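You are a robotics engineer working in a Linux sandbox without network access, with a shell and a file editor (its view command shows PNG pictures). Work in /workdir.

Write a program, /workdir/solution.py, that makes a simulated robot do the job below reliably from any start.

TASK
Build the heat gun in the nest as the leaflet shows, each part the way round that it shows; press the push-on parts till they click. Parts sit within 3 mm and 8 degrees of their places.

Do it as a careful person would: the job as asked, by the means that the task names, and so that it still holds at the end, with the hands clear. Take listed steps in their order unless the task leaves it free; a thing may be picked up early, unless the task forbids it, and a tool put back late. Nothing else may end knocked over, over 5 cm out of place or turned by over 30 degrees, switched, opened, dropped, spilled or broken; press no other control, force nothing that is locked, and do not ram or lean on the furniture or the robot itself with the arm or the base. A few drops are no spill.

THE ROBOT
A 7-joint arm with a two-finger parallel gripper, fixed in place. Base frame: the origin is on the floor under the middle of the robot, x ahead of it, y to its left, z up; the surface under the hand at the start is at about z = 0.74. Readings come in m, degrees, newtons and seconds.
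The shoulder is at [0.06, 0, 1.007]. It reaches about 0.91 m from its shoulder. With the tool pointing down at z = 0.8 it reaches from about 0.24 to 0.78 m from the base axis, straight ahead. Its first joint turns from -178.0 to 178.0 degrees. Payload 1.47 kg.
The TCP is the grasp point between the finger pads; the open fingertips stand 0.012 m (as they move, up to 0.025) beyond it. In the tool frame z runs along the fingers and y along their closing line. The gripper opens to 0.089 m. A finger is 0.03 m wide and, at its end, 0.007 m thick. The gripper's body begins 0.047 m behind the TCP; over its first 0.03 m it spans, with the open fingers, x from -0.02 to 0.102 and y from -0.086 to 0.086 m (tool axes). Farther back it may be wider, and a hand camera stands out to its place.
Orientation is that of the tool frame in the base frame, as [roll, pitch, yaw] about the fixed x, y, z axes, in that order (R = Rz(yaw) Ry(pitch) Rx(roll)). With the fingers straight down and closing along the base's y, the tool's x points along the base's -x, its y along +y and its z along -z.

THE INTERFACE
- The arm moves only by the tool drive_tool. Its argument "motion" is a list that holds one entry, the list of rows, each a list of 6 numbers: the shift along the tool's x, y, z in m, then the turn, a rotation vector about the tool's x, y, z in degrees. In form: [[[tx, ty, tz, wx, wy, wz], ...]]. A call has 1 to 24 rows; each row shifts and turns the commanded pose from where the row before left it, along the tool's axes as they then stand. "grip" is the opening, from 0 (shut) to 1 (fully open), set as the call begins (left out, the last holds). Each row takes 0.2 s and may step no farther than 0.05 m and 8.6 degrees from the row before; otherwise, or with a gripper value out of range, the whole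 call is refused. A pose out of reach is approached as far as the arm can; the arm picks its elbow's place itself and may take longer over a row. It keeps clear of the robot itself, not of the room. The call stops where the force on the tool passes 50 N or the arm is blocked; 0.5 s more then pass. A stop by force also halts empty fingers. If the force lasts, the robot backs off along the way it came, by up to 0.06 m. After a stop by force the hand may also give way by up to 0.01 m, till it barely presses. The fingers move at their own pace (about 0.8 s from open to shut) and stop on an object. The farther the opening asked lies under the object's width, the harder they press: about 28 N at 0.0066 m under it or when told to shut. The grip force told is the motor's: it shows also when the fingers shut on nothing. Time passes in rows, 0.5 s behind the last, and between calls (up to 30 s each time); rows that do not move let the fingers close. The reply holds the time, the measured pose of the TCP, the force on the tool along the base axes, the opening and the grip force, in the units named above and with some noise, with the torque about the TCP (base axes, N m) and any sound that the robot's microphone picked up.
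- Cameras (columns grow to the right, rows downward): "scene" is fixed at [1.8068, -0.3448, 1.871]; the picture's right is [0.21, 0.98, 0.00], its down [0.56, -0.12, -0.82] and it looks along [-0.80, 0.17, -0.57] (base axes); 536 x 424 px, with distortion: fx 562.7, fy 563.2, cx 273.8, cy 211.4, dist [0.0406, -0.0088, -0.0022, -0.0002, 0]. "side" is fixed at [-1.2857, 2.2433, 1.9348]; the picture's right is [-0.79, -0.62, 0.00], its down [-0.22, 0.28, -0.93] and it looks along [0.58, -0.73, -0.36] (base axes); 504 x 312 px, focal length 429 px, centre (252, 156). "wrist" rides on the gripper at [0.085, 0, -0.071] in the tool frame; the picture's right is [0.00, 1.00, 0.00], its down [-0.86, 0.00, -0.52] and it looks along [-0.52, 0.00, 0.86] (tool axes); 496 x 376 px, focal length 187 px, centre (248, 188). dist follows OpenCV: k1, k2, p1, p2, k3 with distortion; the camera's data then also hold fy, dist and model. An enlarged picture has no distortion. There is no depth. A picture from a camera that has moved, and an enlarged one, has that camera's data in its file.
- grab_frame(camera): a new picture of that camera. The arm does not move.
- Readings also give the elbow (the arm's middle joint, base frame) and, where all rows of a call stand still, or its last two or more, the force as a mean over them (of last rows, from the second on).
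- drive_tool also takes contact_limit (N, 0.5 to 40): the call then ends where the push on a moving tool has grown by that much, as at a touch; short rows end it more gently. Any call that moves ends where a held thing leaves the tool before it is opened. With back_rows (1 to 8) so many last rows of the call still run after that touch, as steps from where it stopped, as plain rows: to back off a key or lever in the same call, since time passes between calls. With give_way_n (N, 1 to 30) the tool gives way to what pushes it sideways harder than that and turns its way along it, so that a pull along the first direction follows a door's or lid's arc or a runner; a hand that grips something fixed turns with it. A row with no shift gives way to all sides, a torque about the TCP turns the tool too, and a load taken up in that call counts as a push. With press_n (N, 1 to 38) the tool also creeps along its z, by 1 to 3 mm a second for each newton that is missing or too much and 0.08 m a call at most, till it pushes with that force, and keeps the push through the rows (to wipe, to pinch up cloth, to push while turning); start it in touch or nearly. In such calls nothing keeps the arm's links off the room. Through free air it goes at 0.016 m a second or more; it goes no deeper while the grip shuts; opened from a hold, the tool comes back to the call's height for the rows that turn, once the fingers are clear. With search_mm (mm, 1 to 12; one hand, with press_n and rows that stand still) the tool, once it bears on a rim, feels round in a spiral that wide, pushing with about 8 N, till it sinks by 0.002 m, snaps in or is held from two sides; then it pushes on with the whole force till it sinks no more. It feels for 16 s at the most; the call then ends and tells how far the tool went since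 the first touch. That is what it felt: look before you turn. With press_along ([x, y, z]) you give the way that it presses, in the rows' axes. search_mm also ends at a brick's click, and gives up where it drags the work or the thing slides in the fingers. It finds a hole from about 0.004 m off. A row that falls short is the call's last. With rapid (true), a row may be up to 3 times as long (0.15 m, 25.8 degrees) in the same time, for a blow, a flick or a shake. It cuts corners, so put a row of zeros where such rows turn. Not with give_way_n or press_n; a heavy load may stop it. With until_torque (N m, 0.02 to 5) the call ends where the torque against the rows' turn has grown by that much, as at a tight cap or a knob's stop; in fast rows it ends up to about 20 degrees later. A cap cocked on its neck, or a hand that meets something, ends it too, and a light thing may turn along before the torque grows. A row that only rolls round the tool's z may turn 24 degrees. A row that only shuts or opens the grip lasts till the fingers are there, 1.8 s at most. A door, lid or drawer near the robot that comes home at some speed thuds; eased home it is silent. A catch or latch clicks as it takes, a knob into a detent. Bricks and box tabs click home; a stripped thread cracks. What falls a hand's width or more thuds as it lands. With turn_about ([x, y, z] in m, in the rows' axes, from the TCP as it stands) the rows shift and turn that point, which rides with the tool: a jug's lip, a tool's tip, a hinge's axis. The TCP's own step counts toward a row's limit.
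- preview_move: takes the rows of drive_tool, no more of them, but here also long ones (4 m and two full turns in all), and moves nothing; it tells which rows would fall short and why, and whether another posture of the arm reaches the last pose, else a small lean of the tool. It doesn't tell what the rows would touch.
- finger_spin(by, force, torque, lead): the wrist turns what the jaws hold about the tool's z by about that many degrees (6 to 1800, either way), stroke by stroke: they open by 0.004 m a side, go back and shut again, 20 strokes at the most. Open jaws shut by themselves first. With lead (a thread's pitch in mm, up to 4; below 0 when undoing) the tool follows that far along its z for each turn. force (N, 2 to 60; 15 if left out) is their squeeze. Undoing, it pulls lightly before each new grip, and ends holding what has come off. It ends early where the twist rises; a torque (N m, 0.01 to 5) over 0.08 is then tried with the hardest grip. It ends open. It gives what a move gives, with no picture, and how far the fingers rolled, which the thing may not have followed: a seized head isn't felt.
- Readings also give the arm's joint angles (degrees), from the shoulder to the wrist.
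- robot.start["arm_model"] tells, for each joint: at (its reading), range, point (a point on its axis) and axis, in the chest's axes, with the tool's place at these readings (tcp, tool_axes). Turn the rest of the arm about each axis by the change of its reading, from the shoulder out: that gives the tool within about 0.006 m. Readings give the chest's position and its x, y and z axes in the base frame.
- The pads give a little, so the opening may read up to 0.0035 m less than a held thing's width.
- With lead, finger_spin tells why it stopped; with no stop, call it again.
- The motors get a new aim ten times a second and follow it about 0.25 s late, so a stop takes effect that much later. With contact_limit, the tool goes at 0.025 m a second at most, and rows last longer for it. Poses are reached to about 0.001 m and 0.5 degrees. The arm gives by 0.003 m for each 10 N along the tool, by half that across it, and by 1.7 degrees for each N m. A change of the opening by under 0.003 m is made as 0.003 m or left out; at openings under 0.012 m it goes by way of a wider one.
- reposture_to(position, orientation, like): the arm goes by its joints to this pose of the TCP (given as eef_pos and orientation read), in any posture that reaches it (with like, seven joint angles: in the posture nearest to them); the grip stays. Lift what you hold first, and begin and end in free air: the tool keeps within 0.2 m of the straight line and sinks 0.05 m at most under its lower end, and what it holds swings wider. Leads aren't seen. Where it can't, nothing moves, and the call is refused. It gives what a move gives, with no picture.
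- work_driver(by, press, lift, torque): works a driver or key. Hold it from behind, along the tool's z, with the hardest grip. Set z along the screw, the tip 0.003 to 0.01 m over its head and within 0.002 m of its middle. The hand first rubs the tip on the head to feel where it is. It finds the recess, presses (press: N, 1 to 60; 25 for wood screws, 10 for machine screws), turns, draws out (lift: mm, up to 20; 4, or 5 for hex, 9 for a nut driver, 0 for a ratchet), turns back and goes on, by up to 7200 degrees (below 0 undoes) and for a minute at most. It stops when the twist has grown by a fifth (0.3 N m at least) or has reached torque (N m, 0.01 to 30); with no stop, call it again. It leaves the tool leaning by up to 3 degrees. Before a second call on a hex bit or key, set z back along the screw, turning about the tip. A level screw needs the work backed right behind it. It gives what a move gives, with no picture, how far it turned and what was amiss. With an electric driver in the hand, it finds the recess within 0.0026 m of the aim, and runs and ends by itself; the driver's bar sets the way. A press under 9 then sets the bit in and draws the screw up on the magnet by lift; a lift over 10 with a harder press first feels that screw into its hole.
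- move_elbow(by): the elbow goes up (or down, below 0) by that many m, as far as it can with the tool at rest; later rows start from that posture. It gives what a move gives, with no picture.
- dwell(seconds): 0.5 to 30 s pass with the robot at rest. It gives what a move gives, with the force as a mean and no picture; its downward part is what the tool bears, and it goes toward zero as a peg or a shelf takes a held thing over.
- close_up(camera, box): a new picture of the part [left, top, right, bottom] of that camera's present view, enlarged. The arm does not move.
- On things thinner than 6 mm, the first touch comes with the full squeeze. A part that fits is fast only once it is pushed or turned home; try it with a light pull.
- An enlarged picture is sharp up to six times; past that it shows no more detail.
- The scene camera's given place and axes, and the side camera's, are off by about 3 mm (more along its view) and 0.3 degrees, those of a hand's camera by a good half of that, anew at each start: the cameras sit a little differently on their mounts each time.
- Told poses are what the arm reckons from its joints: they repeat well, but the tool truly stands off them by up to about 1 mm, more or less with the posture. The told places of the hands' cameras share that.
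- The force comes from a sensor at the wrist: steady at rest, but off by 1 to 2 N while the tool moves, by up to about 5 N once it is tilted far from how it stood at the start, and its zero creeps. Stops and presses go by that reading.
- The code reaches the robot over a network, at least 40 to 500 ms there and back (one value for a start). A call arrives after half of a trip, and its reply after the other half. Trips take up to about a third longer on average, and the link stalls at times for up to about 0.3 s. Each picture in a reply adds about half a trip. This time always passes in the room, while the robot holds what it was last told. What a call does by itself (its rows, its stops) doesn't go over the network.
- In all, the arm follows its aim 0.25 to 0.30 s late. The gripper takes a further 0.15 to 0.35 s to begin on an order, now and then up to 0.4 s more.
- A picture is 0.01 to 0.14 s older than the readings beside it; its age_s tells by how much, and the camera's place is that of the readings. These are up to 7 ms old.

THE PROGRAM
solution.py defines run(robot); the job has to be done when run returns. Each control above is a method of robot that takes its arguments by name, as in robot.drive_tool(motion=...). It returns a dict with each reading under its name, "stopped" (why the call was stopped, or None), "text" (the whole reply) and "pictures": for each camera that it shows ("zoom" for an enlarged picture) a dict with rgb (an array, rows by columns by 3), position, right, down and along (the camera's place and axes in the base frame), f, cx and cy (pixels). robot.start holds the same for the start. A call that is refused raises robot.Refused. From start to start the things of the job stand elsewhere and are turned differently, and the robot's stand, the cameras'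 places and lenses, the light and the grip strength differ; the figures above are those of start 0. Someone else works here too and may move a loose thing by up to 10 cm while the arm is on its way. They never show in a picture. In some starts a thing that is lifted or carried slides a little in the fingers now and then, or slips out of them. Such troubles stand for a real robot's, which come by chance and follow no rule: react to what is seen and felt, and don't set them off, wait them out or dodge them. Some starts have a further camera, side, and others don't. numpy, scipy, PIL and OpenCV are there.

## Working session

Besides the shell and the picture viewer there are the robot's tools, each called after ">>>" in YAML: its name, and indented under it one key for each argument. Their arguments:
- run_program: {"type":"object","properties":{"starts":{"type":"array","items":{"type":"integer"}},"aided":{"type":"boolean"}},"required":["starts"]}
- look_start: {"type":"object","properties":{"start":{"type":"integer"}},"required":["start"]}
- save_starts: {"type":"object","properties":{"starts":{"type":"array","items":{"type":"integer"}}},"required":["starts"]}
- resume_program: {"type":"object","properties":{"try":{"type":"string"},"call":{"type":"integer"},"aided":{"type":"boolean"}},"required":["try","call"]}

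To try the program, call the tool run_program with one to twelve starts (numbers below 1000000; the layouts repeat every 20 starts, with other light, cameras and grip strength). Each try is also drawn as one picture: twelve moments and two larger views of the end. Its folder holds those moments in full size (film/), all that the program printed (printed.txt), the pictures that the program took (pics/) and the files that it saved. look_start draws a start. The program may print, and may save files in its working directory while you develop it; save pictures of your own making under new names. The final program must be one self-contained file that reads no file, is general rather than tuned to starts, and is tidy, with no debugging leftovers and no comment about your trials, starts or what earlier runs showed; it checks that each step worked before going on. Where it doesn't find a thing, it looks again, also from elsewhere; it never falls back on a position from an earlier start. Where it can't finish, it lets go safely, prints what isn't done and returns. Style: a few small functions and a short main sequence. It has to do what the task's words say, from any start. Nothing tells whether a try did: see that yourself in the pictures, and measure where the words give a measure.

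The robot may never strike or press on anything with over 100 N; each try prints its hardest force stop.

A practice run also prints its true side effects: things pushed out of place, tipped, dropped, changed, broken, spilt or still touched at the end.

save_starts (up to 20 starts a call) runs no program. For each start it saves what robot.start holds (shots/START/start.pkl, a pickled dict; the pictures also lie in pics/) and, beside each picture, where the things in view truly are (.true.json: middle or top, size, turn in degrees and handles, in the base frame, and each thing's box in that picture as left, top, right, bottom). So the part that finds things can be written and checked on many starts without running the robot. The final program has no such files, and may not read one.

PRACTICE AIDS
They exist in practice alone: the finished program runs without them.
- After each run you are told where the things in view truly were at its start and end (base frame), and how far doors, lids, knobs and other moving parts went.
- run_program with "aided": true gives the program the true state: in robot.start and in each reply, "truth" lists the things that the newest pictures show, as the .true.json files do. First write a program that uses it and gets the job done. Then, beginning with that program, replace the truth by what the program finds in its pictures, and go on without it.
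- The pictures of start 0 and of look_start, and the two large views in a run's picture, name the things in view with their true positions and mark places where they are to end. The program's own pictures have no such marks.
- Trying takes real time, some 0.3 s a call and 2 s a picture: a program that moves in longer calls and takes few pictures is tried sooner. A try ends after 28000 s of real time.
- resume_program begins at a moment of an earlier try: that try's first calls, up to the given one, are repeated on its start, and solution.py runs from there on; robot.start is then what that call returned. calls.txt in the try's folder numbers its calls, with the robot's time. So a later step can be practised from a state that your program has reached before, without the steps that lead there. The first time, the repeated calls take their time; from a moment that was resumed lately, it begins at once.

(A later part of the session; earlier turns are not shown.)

>>> run_program:
  starts: [74,63,64,65,66,67,80,81]

```text
start 74: the program ran to its end; ended at 1621 s after 676 calls; force stops 0; side effects: none; picture: runs/045_start74/film.png
truly, at the start (base frame, m): lower housing half middle [0.582, -0.239, 0.758], turned 1.0 degrees; air grille middle [0.611, -0.483, 0.774], turned 21.0 degrees; vane ring middle [0.626, -0.525, 0.774], turned 18.0 degrees; heater cartridge middle [0.668, -0.445, 0.772], turned 14.0 degrees; fan motor middle [0.416, -0.304, 0.767], turned 49.0 degrees; ceramic cutout middle [0.425, 0.132, 0.754], turned -63.0 degrees; trigger switch middle [0.437, 0.34, 0.754], turned -7.0 degrees; speed board middle [0.675, 0.006, 0.754], turned 178.0 degrees; block capacitor middle [0.339, -0.164, 0.754], turned 129.0 degrees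; mains inlet middle [0.537, 0.133, 0.755], turned -129.0 degrees; trigger middle [0.627, 0.139, 0.751], turned -24.0 degrees; fan wheel middle [0.464, -0.507, 0.748], turned -169.0 degrees; upper housing half middle [0.588, 0.33, 0.759], turned -172.0 degrees; heat shield middle [0.589, -0.42, 0.778], turned -70.0 degrees; spot nozzle middle [0.456, -0.413, 0.755], turned -75.0 degrees; grip pad middle [0.397, -0.413, 0.745], turned 5.0 degrees
truly, at the end (base frame, m): lower housing half middle [0.493, -0.045, 0.783], turned -90.0 degrees; heater cartridge middle [0.564, -0.127, 0.794], turned 8.0 degrees; fan motor middle [0.564, -0.013, 0.793], turned 0.0 degrees; trigger switch middle [0.499, -0.021, 0.792], turned 75.0 degrees; speed board middle [0.461, -0.019, 0.792], turned -105.0 degrees; mains inlet middle [0.412, -0.006, 0.793], turned -105.0 degrees; trigger middle [0.492, -0.046, 0.793], turned -104.0 degrees; upper housing half middle [0.493, -0.045, 0.813], turned -90.0 degrees; heat shield middle [0.564, -0.148, 0.793], turned 114.0 degrees; spot nozzle middle [0.563, -0.2, 0.792], turned 0.0 degrees; grip pad middle [0.476, -0.023, 0.819], turned 90.0 degrees; heat knob middle [0.564, -0.026, 0.83], turned 130.0 degrees; leaflet middle [0.857, 0.014, 0.873], turned -100.0 degrees

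start 63: the program ran to its end; ended at 1319 s after 346 calls; force stops 0; side effects: none; picture: runs/045_start63/film.png
truly, at the start (base frame, m): lower housing half middle [0.38, -0.175, 0.758], turned -96.0 degrees; air grille middle [0.595, -0.38, 0.774], turned 8.0 degrees; vane ring middle [0.6, -0.424, 0.774], turned 5.0 degrees; heater cartridge middle [0.659, -0.356, 0.772], turned 1.0 degrees; fan motor middle [0.543, -0.118, 0.767], turned -39.0 degrees; ceramic cutout middle [0.377, 0.445, 0.754], turned -146.0 degrees; trigger switch middle [0.439, 0.53, 0.754], turned -33.0 degrees; speed board middle [0.384, 0.389, 0.754], turned -167.0 degrees; block capacitor middle [0.281, 0.085, 0.754], turned 23.0 degrees; mains inlet middle [0.619, 0.163, 0.755], turned 0.0 degrees; trigger middle [0.3, 0.341, 0.751], turned -59.0 degrees; fan wheel middle [0.474, -0.403, 0.748], turned -13.0 degrees; upper housing half middle [0.552, 0.329, 0.759], turned -91.0 degrees; heat shield middle [0.588, -0.314, 0.778], turned -83.0 degrees; spot nozzle middle [0.338, -0.465, 0.755], turned -47.0 degrees; grip pad middle [0.321, -0.351, 0.745], turned 50.0 degrees
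truly, at the end (base frame, m): lower housing half middle [0.446, 0.052, 0.783], turned -91.0 degrees; air grille middle [0.595, -0.38, 0.774], turned 99.0 degrees; vane ring middle [0.516, 0.047, 0.793], turned 0.0 degrees; heater cartridge middle [0.515, -0.03, 0.793], turned 0.0 degrees; fan motor middle [0.41, -0.23, 0.767], turned -44.0 degrees; ceramic cutout middle [0.377, 0.445, 0.754], turned -146.0 degrees; trigger switch middle [0.439, 0.53, 0.754], turned -33.0 degrees; speed board middle [0.384, 0.389, 0.754], turned -167.0 degrees; block capacitor middle [0.281, 0.085, 0.754], turned 23.0 degrees; mains inlet middle [0.619, 0.163, 0.755], turned 0.0 degrees; trigger middle [0.3, 0.341, 0.751], turned -59.0 degrees; fan wheel middle [0.474, -0.403, 0.748], turned -13.0 degrees; upper housing half middle [0.552, 0.329, 0.759], turned -91.0 degrees; heat shield middle [0.588, -0.314, 0.778], turned -104.0 degrees; spot nozzle middle [0.338, -0.465, 0.755], turned -47.0 degrees; heat knob middle [0.607, -0.192, 0.747], turned -130.0 degrees
Stopped: the vane ring could not be fitted. Not fitted: vane ring, motor, fan wheel, air grille, trigger, switch, board, cutout, inlet, capacitor, upper half, heat shield, nozzle, knob, grip pad

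start 64: the program ran to its end; ended at 1797 s after 710 calls; force stops 0; side effects: none; picture: runs/045_start64/film.png
truly, at the start (base frame, m): lower housing half middle [0.386, -0.117, 0.758], turned -82.0 degrees; air grille middle [0.586, -0.314, 0.774], turned -16.0 degrees; vane ring middle [0.573, -0.356, 0.774], turned -19.0 degrees; heater cartridge middle [0.654, -0.318, 0.772], turned -23.0 degrees; fan motor middle [0.557, -0.164, 0.767], turned 13.0 degrees; ceramic cutout middle [0.608, 0.223, 0.754], turned -21.0 degrees; trigger switch middle [0.419, 0.266, 0.754], turned -111.0 degrees; speed board middle [0.369, 0.393, 0.754], turned 36.0 degrees; block capacitor middle [0.304, 0.382, 0.754], turned 77.0 degrees; mains inlet middle [0.671, 0.065, 0.755], turned 12.0 degrees; trigger middle [0.272, 0.079, 0.751], turned -138.0 degrees; fan wheel middle [0.562, -0.091, 0.748], turned 94.0 degrees; upper housing half middle [0.528, 0.417, 0.759], turned 171.0 degrees; heat shield middle [0.606, -0.25, 0.778], turned -107.0 degrees; spot nozzle middle [0.484, -0.436, 0.755], turned 1.0 degrees; grip pad middle [0.366, -0.292, 0.745], turned -57.0 degrees
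truly, at the end (base frame, m): lower housing half middle [0.444, 0.105, 0.783], turned -90.0 degrees; air grille middle [0.516, 0.193, 0.793], turned -179.0 degrees; heater cartridge middle [0.515, 0.023, 0.794], turned 9.0 degrees; trigger middle [0.443, 0.104, 0.793], turned -101.0 degrees; upper housing half middle [0.444, 0.105, 0.813], turned -90.0 degrees; heat shield middle [0.514, 0.003, 0.793], turned 140.0 degrees; spot nozzle middle [0.514, -0.05, 0.792], turned 0.0 degrees; grip pad middle [0.427, 0.127, 0.819], turned -90.0 degrees; heat knob middle [0.515, 0.124, 0.83], turned -42.0 degrees; leaflet middle [0.82, 0.115, 0.873], turned -89.0 degrees

start 65: the program ran to its end; ended at 1548 s after 723 calls; force stops 0; side effects: none; picture: runs/045_start65/film.png
truly, at the start (base frame, m): lower housing half middle [0.456, 0.225, 0.758], turned -45.0 degrees; air grille middle [0.699, 0.168, 0.774], turned 45.0 degrees; vane ring middle [0.729, 0.136, 0.774], turned 42.0 degrees; heater cartridge middle [0.735, 0.225, 0.772], turned 38.0 degrees; fan motor middle [0.58, 0.45, 0.767], turned 173.0 degrees; ceramic cutout middle [0.209, 0.572, 0.754], turned 36.0 degrees; trigger switch middle [0.112, 0.462, 0.754], turned 113.0 degrees; speed board middle [0.193, 0.489, 0.754], turned -73.0 degrees; block capacitor middle [0.276, 0.551, 0.754], turned -47.0 degrees; mains inlet middle [0.256, 0.279, 0.755], turned 103.0 degrees; trigger middle [0.153, 0.381, 0.751], turned 156.0 degrees; fan wheel middle [0.841, 0.124, 0.748], turned -6.0 degrees; upper housing half middle [0.126, 0.684, 0.759], turned -54.0 degrees; heat shield middle [0.653, 0.217, 0.778], turned -46.0 degrees; spot nozzle middle [0.766, 0.404, 0.755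], turned 145.0 degrees; grip pad middle [0.565, -0.014, 0.745], turned 82.0 degrees
truly, at the end (base frame, m): lower housing half middle [0.346, 0.423, 0.783], turned -45.0 degrees; air grille middle [0.334, 0.534, 0.793], turned 43.0 degrees; vane ring middle [0.399, 0.471, 0.793], turned -135.0 degrees; heater cartridge middle [0.454, 0.415, 0.794], turned -147.0 degrees; trigger switch middle [0.333, 0.445, 0.792], turned 120.0 degrees; speed board middle [0.305, 0.419, 0.792], turned -60.0 degrees; trigger middle [0.345, 0.422, 0.793], turned -61.0 degrees; fan wheel middle [0.357, 0.512, 0.793], turned -135.0 degrees; upper housing half middle [0.346, 0.423, 0.813], turned -45.0 degrees; heat shield middle [0.469, 0.401, 0.793], turned -160.0 degrees; spot nozzle middle [0.506, 0.363, 0.792], turned 45.0 degrees; grip pad middle [0.318, 0.426, 0.819], turned 134.0 degrees; heat knob middle [0.382, 0.487, 0.83], turned -91.0 degrees; leaflet middle [0.592, 0.675, 0.873], turned -52.0 degrees

start 66: the program ran to its end; ended at 1585 s after 664 calls; force stops 0; side effects: none; picture: runs/045_start66/film.png
truly, at the start (base frame, m): lower housing half middle [0.432, -0.264, 0.758], turned -90.0 degrees; air grille middle [0.602, -0.417, 0.774], turned -7.0 degrees; vane ring middle [0.595, -0.46, 0.774], turned -11.0 degrees; heater cartridge middle [0.67, -0.411, 0.772], turned -14.0 degrees; fan motor middle [0.385, -0.399, 0.767], turned 14.0 degrees; ceramic cutout middle [0.332, 0.237, 0.754], turned 76.0 degrees; trigger switch middle [0.489, 0.13, 0.754], turned 32.0 degrees; speed board middle [0.456, 0.19, 0.754], turned 149.0 degrees; block capacitor middle [0.529, 0.113, 0.754], turned 104.0 degrees; mains inlet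 middle [0.662, 0.035, 0.755], turned -26.0 degrees; trigger middle [0.482, 0.47, 0.751], turned -4.0 degrees; fan wheel middle [0.645, -0.569, 0.748], turned 159.0 degrees; upper housing half middle [0.661, 0.314, 0.759], turned -43.0 degrees; heat shield middle [0.613, -0.351, 0.778], turned -98.0 degrees; spot nozzle middle [0.469, -0.603, 0.755], turned -140.0 degrees; grip pad middle [0.478, -0.442, 0.745], turned -91.0 degrees
truly, at the end (base frame, m): lower housing half middle [0.494, -0.045, 0.783], turned -90.0 degrees; air grille middle [0.564, 0.043, 0.793], turned -3.0 degrees; trigger middle [0.492, -0.046, 0.793], turned -104.0 degrees; upper housing half middle [0.494, -0.045, 0.813], turned -90.0 degrees; heat shield middle [0.564, -0.148, 0.793], turned 155.0 degrees; spot nozzle middle [0.564, -0.2, 0.792], turned 0.0 degrees; grip pad middle [0.477, -0.023, 0.819], turned -90.0 degrees; heat knob middle [0.565, -0.026, 0.83], turned 146.0 degrees; leaflet middle [0.861, -0.078, 0.873], turned -80.0 degrees; parts rest middle [0.632, -0.407, 0.751], turned -99.0 degrees

start 67: the program ran to its end; ended at 2300 s after 749 calls; force stops 0; side effects: none; picture: runs/045_start67/film.png
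truly, at the start (base frame, m): lower housing half middle [0.415, -0.279, 0.758], turned -86.0 degrees; air grille middle [0.624, -0.487, 0.774], turned -8.0 degrees; heater cartridge middle [0.692, -0.481, 0.772], turned -15.0 degrees; fan motor middle [0.6, -0.212, 0.767], turned -28.0 degrees; trigger switch middle [0.697, 0.182, 0.754], turned -53.0 degrees; speed board middle [0.506, 0.104, 0.754], turned -177.0 degrees; block capacitor middle [0.424, 0.121, 0.754], turned -12.0 degrees; mains inlet middle [0.605, 0.172, 0.755], turned 1.0 degrees; trigger middle [0.68, 0.076, 0.751], turned 169.0 degrees; fan wheel middle [0.583, -0.289, 0.748], turned -73.0 degrees; upper housing half middle [0.505, 0.387, 0.759], turned -115.0 degrees; heat shield middle [0.635, -0.421, 0.778], turned -99.0 degrees; spot nozzle middle [0.682, -0.278, 0.755], turned 95.0 degrees; heat knob middle [0.547, -0.434, 0.747], turned -68.0 degrees; leaflet middle [0.851, -0.131, 0.873], turned -92.0 degrees
truly, at the end (base frame, m): lower housing half middle [0.495, -0.046, 0.783], turned -90.0 degrees; air grille middle [0.565, 0.042, 0.793], turned -179.0 degrees; vane ring middle [0.566, -0.049, 0.793], turned -180.0 degrees; heater cartridge middle [0.565, -0.128, 0.793], turned -180.0 degrees; fan motor middle [0.565, -0.014, 0.793], turned -180.0 degrees; ceramic cutout middle [0.524, -0.036, 0.792], turned -105.0 degrees; trigger switch middle [0.5, -0.021, 0.792], turned 75.0 degrees; speed board middle [0.462, -0.02, 0.792], turned -105.0 degrees; block capacitor middle [0.434, -0.012, 0.792], turned -105.0 degrees; mains inlet middle [0.413, -0.007, 0.793], turned -105.0 degrees; trigger middle [0.493, -0.047, 0.793], turned -101.0 degrees; fan wheel middle [0.565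, 0.01, 0.793], turned 0.0 degrees; upper housing half middle [0.505, 0.387, 0.759], turned -115.0 degrees; leaflet middle [0.851, -0.131, 0.873], turned -92.0 degrees
Stopped: the cutout could not be fitted. Not fitted: cutout, upper half, heat shield, nozzle, knob, grip pad

start 80: the program ran to its end; ended at 1857 s after 649 calls; force stops 0; side effects: none; picture: runs/045_start80/film.png
truly, at the start (base frame, m): lower housing half middle [0.522, -0.114, 0.758], turned 105.0 degrees; air grille middle [0.54, -0.386, 0.774], turned 5.0 degrees; vane ring middle [0.543, -0.43, 0.774], turned 2.0 degrees; heater cartridge middle [0.605, -0.365, 0.772], turned -2.0 degrees; fan motor middle [0.318, -0.278, 0.767], turned 133.0 degrees; ceramic cutout middle [0.484, 0.225, 0.754], turned 78.0 degrees; trigger switch middle [0.374, 0.495, 0.754], turned -2.0 degrees; speed board middle [0.299, 0.216, 0.754], turned 143.0 degrees; block capacitor middle [0.276, 0.432, 0.754], turned -7.0 degrees; mains inlet middle [0.441, 0.203, 0.755], turned 95.0 degrees; trigger middle [0.284, 0.05, 0.751], turned 57.0 degrees; fan wheel middle [0.318, -0.189, 0.748], turned -149.0 degrees; upper housing half middle [0.538, 0.389, 0.759], turned 109.0 degrees; heat shield middle [0.536, -0.319, 0.778], turned -86.0 degrees; spot nozzle middle [0.446, -0.515, 0.755], turned -49.0 degrees; grip pad middle [0.399, -0.367, 0.745], turned -49.0 degrees
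truly, at the end (base frame, m): lower housing half middle [0.446, 0.055, 0.783], turned -90.0 degrees; air grille middle [0.517, 0.143, 0.793], turned -177.0 degrees; vane ring middle [0.517, 0.051, 0.793], turned -180.0 degrees; heater cartridge middle [0.516, -0.027, 0.793], turned 180.0 degrees; fan motor middle [0.343, 0.299, 0.758], turned 88.0 degrees; ceramic cutout middle [0.475, 0.065, 0.792], turned 75.0 degrees; trigger switch middle [0.451, 0.079, 0.792], turned 75.0 degrees; speed board middle [0.414, 0.081, 0.792], turned -105.0 degrees; block capacitor middle [0.386, 0.089, 0.792], turned -105.0 degrees; mains inlet middle [0.364, 0.094, 0.793], turned -105.0 degrees; trigger middle [0.444, 0.054, 0.793], turned -104.0 degrees; fan wheel middle [0.33, 0.319, 0.762], turned -137.0 degrees; upper housing half middle [0.538, 0.389, 0.759], turned 109.0 degrees; heat shield middle [0.536, -0.319, 0.778], turned -95.0 degrees; spot nozzle middle [0.446, -0.515, 0.755], turned -49.0 degrees; grip pad middle [0.399, -0.367, 0.745], turned -49.0 degrees
Stopped: the fan wheel could not be fitted. Not fitted: fan wheel, upper half, heat shield, nozzle, knob, grip pad

start 81: the program ran to its end; ended at 1945 s after 799 calls; force stops 0; side effects: none; picture: runs/045_start81/film.png
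truly, at the start (base frame, m): lower housing half middle [0.343, -0.052, 0.758], turned 2.0 degrees; air grille middle [0.502, -0.233, 0.774], turned -3.0 degrees; vane ring middle [0.498, -0.277, 0.774], turned -6.0 degrees; heater cartridge middle [0.569, -0.222, 0.772], turned -10.0 degrees; fan motor middle [0.517, -0.395, 0.767], turned -123.0 degrees; ceramic cutout middle [0.292, 0.25, 0.754], turned -164.0 degrees; trigger switch middle [0.402, 0.446, 0.754], turned 118.0 degrees; speed board middle [0.368, 0.319, 0.754], turned -145.0 degrees; block capacitor middle [0.317, 0.549, 0.754], turned -23.0 degrees; mains inlet middle [0.553, 0.042, 0.755], turned -36.0 degrees; trigger middle [0.663, 0.333, 0.751], turned 5.0 degrees; fan wheel middle [0.702, -0.223, 0.748], turned -158.0 degrees; upper housing half middle [0.614, 0.534, 0.759], turned -1.0 degrees; heat shield middle [0.507, -0.166, 0.778], turned -94.0 degrees; spot nozzle middle [0.54, -0.074, 0.755], turned -149.0 degrees; grip pad middle [0.366, -0.376, 0.745], turned -153.0 degrees
truly, at the end (base frame, m): lower housing half middle [0.444, 0.154, 0.783], turned -90.0 degrees; air grille middle [0.515, 0.242, 0.793], turned -178.0 degrees; trigger middle [0.443, 0.154, 0.793], turned -103.0 degrees; upper housing half middle [0.444, 0.154, 0.813], turned -90.0 degrees; heat shield middle [0.515, 0.052, 0.793], turned 94.0 degrees; spot nozzle middle [0.515, 0.0, 0.792], turned 0.0 degrees; grip pad middle [0.427, 0.176, 0.819], turned -90.0 degrees; heat knob middle [0.515, 0.174, 0.83], turned -3.0 degrees; leaflet middle [0.822, 0.16, 0.873], turned -91.0 degrees; parts rest middle [0.531, -0.221, 0.751], turned -94.0 degrees
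```

```bash
cd /workdir; grep -E "!! (build_in|fit|recover|check|drive)|CRASH|left the tool" runs/045*/log.txt | sed 's/runs\/045_//; s/\/log.txt: */ /' | cut -c1-64 | uniq -c; awk '/checkpoint heater/{f=1} f' runs/045_start63/log.txt | grep -E "^ *(fit|tumbled|plan|!!|> (check|insert|examine)|housing)" | sed 's/^ *//' | cut -c1-120 | head -30;  awk '/checkpoint capacitor call/{f=1} f' runs/045_start67/log.txt | grep -E "^ *(fit cutout|tumbled|plan|!!|> (examine))" | sed 's/^ *//' | cut -c1-120 | head -12; grep "fit cutout" runs/045_start67/log.txt | head -5
```

```text
      8 start63 !! build_in the vane ring can't be taken up
      1 start65 !! build_in the motor is not where it was
      8 start67 !! build_in the cutout is not where it was
      4 start80 !! build_in the fingers met something
      1 start81 #644 t1459 24r [-13.5 -222.6 -69.6]  -> [461.6 -66.1 839
      1 start81 !! build_in the knob is not where it was
      1 start81 #699 t1603 24r [-161.8 -180.4 -37.4]  -> [459.2 -202.5 8
      1 start81 !! build_in the grip pad is not where it was
plan vane ring 12.3s merit 10.5 w8 spread 6.0 short 1.1 tip [98.2 1.3 13.3] z [-0.00 0.00 -1.00] x [-0.00 1.00 0.00] pic
fit vane ring [153, 155] [0.08 -0.62 -0.09 0.03 -0.01 0.20] score 0.72 [0.74 0.76]
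fit vane ring [167] [-0.41 -0.26 -0.04 0.10 -0.47 0.50] score 0.68 [0.75]
fit lower half [166, 169] [-0.32 0.00 0.17 -0.13 0.16 -0.04] score 0.59 [0.62 0.53]
housing at [-0.2 1.0 0.3 -0.1 0.2 0.2]
fit vane ring [170] [0.04 -0.01 0.11 -0.08 -0.03 0.12] score 0.66 [0.72]
> insert vane ring
> check_seat vane ring
fit vane ring [176, 178] [3.40 0.05 0.21 0.46 -0.22 0.18] score 0.69 [0.73 0.73]
plan vane ring NONE 202.1s
plan vane ring NONE 88.1s
plan vane ring NONE 83.4s
!! lay_anew the vane ring can't be taken up
!! build_in the vane ring can't be taken up
> examine vane ring [354 -278 755] r6
tumbled vane ring [185, 187, 189, 191] 2 0s score 0.00 False
tumbled vane ring [185, 187, 189, 191] 1 0s score 0.00 False
> examine vane ring [516 47 775] r65
tumbled vane ring [193, 195, 197, 199] 2 15s score 0.60 ('[516.0 47.5 793.2]', 'tilt 90', '[0.10 0.99 -0.00]')
tumbled vane ring [193, 195, 197, 199] 26 34s score 0.60 ('[516.0 47.5 793.2]', 'tilt 90', '[-0.09 -1.00 0.00]')
> examine vane ring [516 47 793] r15
tumbled vane ring [201, 203, 205, 207] 2 17s score 0.58 ('[515.9 47.2 793.3]', 'tilt 91', '[-0.17 -0.99 -0.01]')
tumbled vane ring [201, 203, 205, 207] 26 35s score 0.60 ('[515.9 47.2 793.3]', 'tilt 90', '[-1.00 0.01 0.01]')
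plan vane ring NONE 143.9s
plan vane ring NONE 62.4s
plan vane ring NONE 56.0s
!! lay_anew the vane ring can't be taken up
!! build_in the vane ring can't be taken up
> examine vane ring [355 -279 755] r8
tumbled vane ring [214, 216, 218, 220] 2 0s score 0.00 False
fit cutout [490, 492] [-1.92 0.18 2.54 -0.54 1.14 -0.02] score 0.60 [0.55 0.71]
plan cutout 3.6s merit 2.5 w24 spread 6.0 short 1.7 tip [84.4 -45.9 7.6] z [-0.17 -0.62 -0.77] x [0.20 0.74 -0.64] pick 
fit cutout [494, 496] [0.71 -0.59 -0.45 0.05 -0.02 -0.31] score 0.75 [0.77 0.00]
!! sight the cutout is not where it was
!! take the cutout is not where it was
!! build_in the cutout is not where it was
> examine cutout [541 153 754] r48
tumbled cutout [503, 505, 507, 509] 2 0s score 0.00 False
tumbled cutout [503, 505, 507, 509] 26 21s score 0.12 ('[529.5 77.8 721.7]', 'tilt 57', '[0.56 0.62 0.54]')
> examine cutout [524 -34 774] r65
tumbled cutout [511, 513, 515, 517] 2 13s score 0.60 ('[524.2 -35.4 791.6]', 'tilt 0', '[0.00 0.00 1.00]')
tumbled cutout [511, 513, 515, 517] 26 27s score 0.60 ('[524.2 -35.4 791.6]', 'tilt 0', '[0.00 0.00 1.00]')
    fit cutout [372, 374] [0.07 0.30 0.21 0.08 0.07 -0.03] score 0.78 [0.80 0.79]
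     fit cutout [382] [-0.55 0.02 -0.18 0.08 -1.46 -0.07] score 0.63 [0.67]
    fit cutout [385] [0.01 0.01 -0.01 -0.02 -0.15 0.07] score 0.60 [0.65]
   fit cutout [392, 394] [-0.17 1.06 0.50 -0.70 -0.00 0.04] score 0.69 [0.75 0.72]
   fit cutout [490, 492] [-1.92 0.18 2.54 -0.54 1.14 -0.02] score 0.60 [0.55 0.71]
```

```bash
cd /workdir && wc -l src/*.py && cat src/g_building.py
```

```text
  155 src/a_geometry.py
  222 src/b_models.py
  342 src/c_vision.py
  171 src/d_planning.py
  131 src/e_arm.py
  255 src/f_finding.py
  379 src/g_building.py
 1655 total


# ---------------------------------------------------------------- building

SEARCH = [(0, 0), (0.8, 0), (-0.8, 0), (0, 0.7), (0, -0.7), (1.6, 0), (-1.6, 0), (1.1, 1.2), (-1.1, 1.2), (-1.1, -1.2), (1.1, -1.2)]


def measure_hold(bench):
    """Measures how the load sits in the fingers, and tells how far it has moved in them. Most likely it slides up or down."""
    arm, part = bench.arm, bench.arm.load
    view = arm.view(apply(arm.tool @ arm.held, part.shape.centre), 2 * part.shape.radius + 15)
    tool = view.fingers[1]
    upright = tool @ swing(Z, -tool[2, :3] * [1, 0, 1])
    T, _ = locate(part.shape, tool @ arm.held, [view], (0.35, 0.2, 0.9, 0.5, 2, 0.5), (2, 0.5, 5, 1, 10, 1), bench.known(), upright)
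    arm.held, before = inv(tool) @ T, arm.held
    return norm((arm.held - before) @ np.r_[part.shape.centre, 1])


def sight(bench, thing, goal, point, size, gap=None, sides=(0,)):
    """Measures a thing from overhead, on the way to a pose of the load (or of the bare tool), and again from there."""
    arm, views = bench.arm, []
    for side in sides:
        tool = goal @ inv(arm.held)
        aside = bench.raised(pose(*side * tool[:3, 1] - 75 * unit(tool[:3, 0] * [1, 1, 0])) @ tool)
        bench.travel(aside if strain(aside, arm.shoulder) < np.inf and bench.leaflet_room(aside) > 15 else bench.raised(tool), gap)
        views.append(arm.view(point, size))
    if arm.load:
        measure_hold(bench)
    bench.travel(goal @ inv(arm.held))
    if len(sides) == 1:
        views.append(arm.view(point, size))
    guess, slack, loose = thing.pose, (3, 3, 1, 0.5, 0.5, 5), (8, 8, 1, 0.5, 0.5, 10)
    if thing.seated and thing.large:
        x, y, _, _, _, yaw = unpose(inv(bench.nest.pose) @ guess)
        guess, slack, loose = bench.nest.pose @ pose(x, y, rz=yaw), (1.5, 1.5, 0.4, 0.25, 0.25, 1), (5, 5, 2, 2, 2, 3)
    elif thing.seated:
        slack, loose = (1.5, 1.5, 1, 1, 1, 1), (5,) * 6
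    T, _ = locate(thing.shape, guess, views, slack, loose, bench.known(), bench.nest.pose)
    if max(match(view, thing.shape, T, bench.known()) for view in (views if thing.seated else views[-1:])) < 0.8 * SURE:
        raise Lost(thing)
    return T


def take(bench, part, move):
    """Looks at the part once more, and takes it up as planned."""
    arm, part.pose = bench.arm, move.source
    gap = open_gap(move.width, move.spread)
    rise = apply(part.pose, part.shape.corners)[:, 2].max() - apply(part.pose @ move.grasp, hand(gap))[:, 2].min()
    part.pose = sight(bench, part, pose(z=rise + 12) @ part.pose @ move.grasp, part.centre, 2 * part.shape.radius + 15, gap)
    tool = part.pose @ move.grasp
    arm.settle(pose(z=rise + 2) @ tool, Z)
    arm.line(tool, 3, contact_limit=6)
    if norm(arm.tool[:3, 3] - tool[:3, 3]) > 2.5:
        raise Trouble("the fingers met something")
    x, _, z, _, ry, _ = unpose(inv(arm.tool) @ tool)
    arm.grip(0)
    if not -4 < arm.gap - move.width < 1.5:
        raise Trouble("the grip missed")
    arm.load, arm.held = part, pose(x, 0, z, 0, ry, 0) @ inv(move.grasp)
    part.origin, part.seated, part.clicked = part.pose, False, False


def let_go(bench, spread):
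    arm, part = bench.arm, bench.arm.load
    part.pose, arm.load, arm.held = arm.tool @ arm.held, None, pose()
    arm.grip(open_gap(arm.gap, spread))


def lay_down(bench, goal):
    """Stands the load on the table or in the rack."""
    arm, part = bench.arm, bench.arm.load
    bench.travel(pose(z=35) @ goal @ inv(arm.held))
    measure_hold(bench)
    tool = goal @ inv(arm.held)
    for limit in 2.5, 5:
        if arm.tool[2, 3] > tool[2, 3] + 2:
            arm.line(pose(z=-1.5) @ tool, 3, contact_limit=limit)
    let_go(bench, 5.5)
    part.pose = goal


def way_in(bench, part):
    return bench.nest.pose[:3, :3] @ (-Z if part.push is None else part.push)


def entry(bench, part, turn, back):
    """The tool's pose that holds the load so far before its seat."""
    return pose(*-back * way_in(bench, part)) @ bench.seat(part) @ turn @ inv(bench.arm.held)


def line_up(bench, part, turn):
    """Brings the load over the place where it enters, and measures its base and the hold there."""
    arm, base, way = bench.arm, bench.things[part.base], way_in(bench, part)
    above = pose(z=6 if way[2] < -0.5 else 45) @ entry(bench, part, turn, part.depth + 2) @ arm.held
    if part.base == "heater":
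        seen = sight(bench, base, above, apply(base.pose, 105 * Z), 75, sides=(60, -60))
    elif part.name == "upper half":
        bench.travel(above @ inv(arm.held))
        seen = base.pose
    else:
        seen = sight(bench, base, above, apply(bench.seat(part), part.shape.centre) + 12 * way, max(120 if part.push is None else 75, 2 * part.shape.radius))
    bench.shift(base, seen)
    measure_hold(bench)


def lack(bench, part, turn):
    """How far the load still has to go to its seat."""
    return way_in(bench, part) @ (entry(bench, part, turn, 0) - bench.arm.tool)[:3, 3]


def offsets(bench, part):
    """Small shifts across the way in, to be tried in turn: first along the line of sight, where the eye is least sure."""
    way = way_in(bench, part)
    side = unit(np.cross(way, bench.arm.tool[:3, :3] @ (apply(bench.arm.held, part.shape.centre) - CAMERA)))
    return [pose(*a * np.cross(side, way) + b * side) for a, b in SEARCH]


def press_on(bench, part):
    """Presses the load onto its seat. True if it has clicked, or rests there and needs a harder push than the grip can give."""
    arm = bench.arm
    with suppress(Lost):
        arm.press_home(way_in(bench, part), (10, 18) if part.large else (10, 20, 30, 38))
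        return arm.clicked or part.large or part.push[2] and measure_hold(bench) > 1.5
    return True


def insert(bench, part, turn, short):
    """Brings the load to `short` of its seat, or presses it on; where it catches, tries again a little aside."""
    arm, way = bench.arm, way_in(bench, part)
    for aside in offsets(bench, part):
        arm.settle(aside @ entry(bench, part, turn, part.depth + 2), way)
        arm.line(aside @ entry(bench, part, turn, short - 0.7), 1.5, contact_limit=5)
        if part.push is None and lack(bench, part, turn) < max(short + 2.5, 5.5):
            return
        if part.push is not None and lack(bench, part, turn) < min(7.5, 0.3 * part.depth + 3.5):
            if press_on(bench, part):
                return
        arm.line(aside @ entry(bench, part, turn, part.depth + 3), 3)
        measure_hold(bench)
    raise Trouble(f"the {part.name} does not go in")


def follow_motor(bench):
    """Measures how far the motor, and with it the housing, has been pushed along."""
    motor = bench.things["motor"]
    view = bench.arm.view(motor.centre, 70)
    T, _ = locate(motor.shape, motor.pose, [view], (3, 1, 0.2, 0.1, 0.1, 1), (8, 1.5, 0.2, 0.1, 0.1, 2), bench.known(), bench.nest.pose)
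    bench.shift(bench.things["lower half"], T @ inv(motor.pose) @ bench.things["lower half"].pose)


def thread_wheel(bench, wheel, turn):
    """Slides the wheel onto the shaft. The light housing gives way rather than pushes back, so the eye tells how far it is on."""
    arm, way = bench.arm, way_in(bench, wheel)
    for aside in offsets(bench, wheel):
        arm.line(entry(bench, wheel, turn, wheel.depth + 3), 3)
        follow_motor(bench)
        measure_hold(bench)
        aside, rest = pose(z=0.3) @ aside, wheel.depth + 1
        arm.settle(aside @ entry(bench, wheel, turn, rest), way)
        for attempt in range(5):
            start, goal = (aside @ entry(bench, wheel, turn, back) for back in (rest, max(rest - 6, 1)))
            stir = 1.1 * (attempt == 1 and rest > wheel.depth - 3)
            rows = between(start, goal, 0.8 - 0.45 * stir)
            arm.follow([pose(*stir * (np.cos(0.7 * i) * Z + np.sin(0.7 * i) * np.cross(way, Z))) @ T for i, T in enumerate(rows)], contact_limit=3)
            follow_motor(bench)
            rest, before = lack(bench, wheel, turn), rest
            if rest < 2.8:
                return
            if attempt and rest > before - 1.5:
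                break
        arm.line(aside @ entry(bench, wheel, turn, wheel.depth + 3), 2)
        line_up(bench, wheel, turn)
    raise Trouble("the wheel does not go on")


def squeeze_wheel(bench):
    """Presses the wheel home with one finger on its hub and the other behind the vane ring."""
    arm, housing = bench.arm, bench.things["lower half"]
    grasp = min([pose(63.7, 0, 21.2, ry=-10) @ pose(rz=side) @ DOWN for side in (90, -90)], key=lambda T: strain(housing.pose @ T, arm.shoulder))
    bench.shift(housing, sight(bench, housing, housing.pose @ grasp @ pose(z=-35), apply(housing.pose, [70, 0, 0]), 130, 78.8))
    for along in 0, -1.2, 1.2:
        tool = housing.pose @ pose(along) @ grasp
        arm.settle(tool @ pose(z=-28), Z)
        arm.line(tool, 2, contact_limit=5)
        if arm.tool[2, 3] < tool[2, 3] + 4:
            arm.grip(0)
            arm.press_home(housing.pose[:3, 0], (4, 10, 18, 26, 34))
            arm.grip(78.8)
            break
    arm.line(arm.aim @ pose(z=-30), 3)
    true_up(bench, housing)


def press_down(bench, part):
    """Presses a part home with the shut fingertips."""
    arm, top = bench.arm, apply(part.pose, (95, 0, 29) if part.large else part.shape.middle * 2)
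    tool = from_posture(top + finger_tip(0) * Z, (0, 0, 0), arm.shoulder)
    bench.travel(pose(z=15) @ tool, 0.1)
    arm.line(pose(z=-3) @ tool, 1.5, contact_limit=5)
    arm.press_home(-Z, (20, 30, 38))


def true_up(bench, half):
    """Slides the housing back to its place in the nest if it has been pushed out of it."""
    def move_housing(T):
        bench.shift(housing, T)
        bench.shift(half, T)

    arm, housing = bench.arm, bench.things["lower half"]
    grasp = min([pose(43, 0, -6, rz=side) @ DOWN @ pose(z=-finger_tip(58)) for side in (0, 180)], key=lambda T: strain(bench.nest.pose @ T, arm.shoulder))
    for allowed in 1, 1.2, 1.5, 2.2:
        move_housing(sight(bench, half, pose(z=45) @ half.pose @ grasp, apply(half.pose, [70, -20, 0]), 170, 72))
        x, y, z, _, _, yaw = unpose(inv(bench.nest.pose) @ housing.pose)
        if max(abs(x), abs(y), abs(y + 3 * yaw), z - 1) < allowed:
            return
        arm.line(housing.pose @ grasp, 4, contact_limit=6)
        arm.grip(55)
        arm.line(bench.nest.pose @ grasp, 1, contact_limit=8)
        arm.grip(66)
        move_housing(bench.nest.pose)
    raise Trouble("the housing does not sit in the nest")


def plan_seating(bench, part):
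    goal, way = bench.seat(part), way_in(bench, part)
    path = [-back * way for back in (part.depth / 2, part.depth + 2)] if abs(way[2]) < 0.5 else []
    return plan_move(part, [goal @ T for T in part.alike], bench.relief(part.centre, part), bench.relief(goal[:3, 3], part),
                     bench.arm.shoulder, path, 6 * (part.push is None))


def ways_to_lay(part, keeping):
    """Ways to lay a part down, each as a cost, poses and yaws: righted, on another side, or, at the cost `keeping`, just turned round."""
    def way_off(T):
        return min(angle(T[2, :3], (part.seat @ U)[2, :3]) for U in part.alike)

    same = min([part.pose @ U for U in part.alike], key=lambda T: round(abs(T[2, 1]), 1))
    ways = [(keeping, [settled(part.shape, same)], range(120, 241, 30))]
    for rest, tilt in product(part.rests, (0, 15, 25, 35)):
        gain = way_off(same) - way_off(rest)
        if gain > 25 or part.turns == 1 and gain > -15 and angle(rest[2, :3], same[2, :3]) > 30:
            ways.append((3 + way_off(rest) / 45 + tilt / 15 + 10 * (gain < 25), tipped(part.shape, rest, tilt), range(0, 360, 30)))
    return sorted(ways, key=lambda way: way[0])


def plan_turning(bench, part, keeping):
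    """The best move that lays the part on a free spot."""
    here, shoulder, best = bench.relief(part.centre, part), bench.arm.shoulder, NO_MOVE
    for spot in islice(bench.free_spots(part), 2):
        there, swept = bench.relief(spot, part), bearing(spot - shoulder) - bearing(part.centre - shoulder)
        for cost, poses, yaws in ways_to_lay(part, keeping):
            move = plan_move(part, [pose(*spot, rz=swept + yaw) @ T for T in poses for yaw in yaws], here, there, shoulder)
            if move.merit - cost > best.merit:
                best = move._replace(merit=move.merit - cost)
            if best.merit > 0:
                return best
    return best


def lay_anew(bench, part, move):
    if move is NO_MOVE:
        raise Trouble(f"the {part.name} can't be taken up")
    take(bench, part, move)
    lay_down(bench, move.goal)
    part.pose = pose(*part.centre[:2], bench.table) @ settled(part.shape, part.pose)


def clear_muzzle(bench):
    """Moves aside the small parts that the gun's front end would come to hang over."""
    planes = MUZZLE_ROOM.faces[0] @ inv(bench.nest.pose)
    for part in bench.parts:
        if not part.seated and part.name not in RACK_PLACES and (planes @ np.r_[part.centre, 1]).max() < part.shape.radius < 50:
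            lay_anew(bench, part, plan_turning(bench, part, 0))


def build_in(bench, part):
    """Carries a part to its seat, or, if no grasp does that well, lays it down another way."""
    if part.name == "heater":
        clear_muzzle(bench)
    if part.name == "upper half" and norm(part.centre - bench.nest.centre) > 120:
        true_up(bench, bench.things[part.base])
    arm, move = bench.arm, plan_seating(bench, part)
    turning = plan_turning(bench, part, 10 if part.origin is None else 24) if move.merit < 1 else NO_MOVE
    if turning.merit >= move.merit:
        return lay_anew(bench, part, turning)
    take(bench, part, move)
    turn, arm.clicked = inv(bench.seat(part)) @ move.goal, False
    line_up(bench, part, turn)
    if part.name == "fan wheel":
        thread_wheel(bench, part, turn)
    else:
        insert(bench, part, turn, move.short)
    let_go(bench, 2.2)
    part.pose, part.seated, part.clicked = bench.seat(part), True, arm.clicked


def drive_home(bench, part):
    """Presses a push-on part that has not clicked yet."""
    try:
        if part.name == "fan wheel":
            squeeze_wheel(bench)
        else:
            press_down(bench, part)
    finally:
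        part.clicked = bench.arm.clicked


def check_seat(bench, part):
    """Looks whether a part sits in its place; if not, it counts as loose again."""
    if part.large and part.done:
        return true_up(bench, part)
    tool, seat = from_posture(part.centre, (0, 0, bench.arm.twist_posture()[2].clip(-150, 150)), bench.arm.shoulder), bench.seat(part)
    tool[2, 3] = bench.nest.pose[2, 3] + 80
    T = sight(bench, part, tool, part.centre, 2 * part.shape.radius + 15, FULL_GAP)
    off = norm(apply(T, part.shape.centre) - apply(seat, part.shape.centre))
    tilt = angle(T[:3, 2], seat[:3, 2]) if part.turns == ROUND else norm(unpose(inv(T) @ seat)[3:])
    if off > 3 + 4 * part.clicked or tilt > 8 + 4 * part.clicked or not (part.done or part.name == "fan wheel"):
        part.pose, part.seated = T, False


def recover(bench, trouble, part):
    """Frees the hand after a mishap, and finds again what was lost."""
    arm, lost = bench.arm, getattr(trouble, "thing", part)
    hints = []
    if arm.load is lost and isinstance(trouble, Lost):
        hints = [lost.origin]
        let_go(bench, 0)
    elif arm.load:
        lay_down(bench, arm.load.origin)
    else:
        arm.grip(open_gap(arm.gap, 2.2))
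    arm.line(bench.raised(arm.aim))
    bench.find_again(lost, hints)


def fit_part(bench, part):
    """Builds a part in unless it is in already, checks it, and starts over after a mishap."""
    trouble = None
    for _ in range(9):
        try:
            if trouble:
                recover(bench, trouble, part)
            trouble = None
            bench.straighten()
            if not part.seated:
                build_in(bench, part)
            if part.seated and not part.done:
                drive_home(bench, part)
            if part.seated:
                check_seat(bench, part)
            if part.done:
                return
        except Trouble as mishap:
            trouble = mishap
    raise Hopeless(f"the {part.name} could not be fitted")


def stand_clear(bench):
    """Puts down whatever is in the hand, and lifts the hand away."""
    arm = bench.arm
    with suppress(Trouble):
        if arm.load:
            lay_down(bench, arm.load.origin)
    with suppress(Trouble):
        if arm.load:
            arm.line(pose(z=-300) @ arm.aim, 5, contact_limit=4)
            let_go(bench, 5)
        arm.line(pose(z=40) @ bench.raised(arm.aim))


def run(robot):
    bench = Bench(Arm(robot))
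    inner, outer = bench.parts[:12], bench.parts[12:]
    try:
        bench.survey()
        for part in 2 * inner + 2 * outer:  # each second round looks the work over
            fit_part(bench, part)
    except (Hopeless, Trouble) as reason:
        print(f"Stopped: {reason}. Not fitted:", ", ".join(part.name for part in bench.parts if not part.done))
    stand_clear(bench)
```

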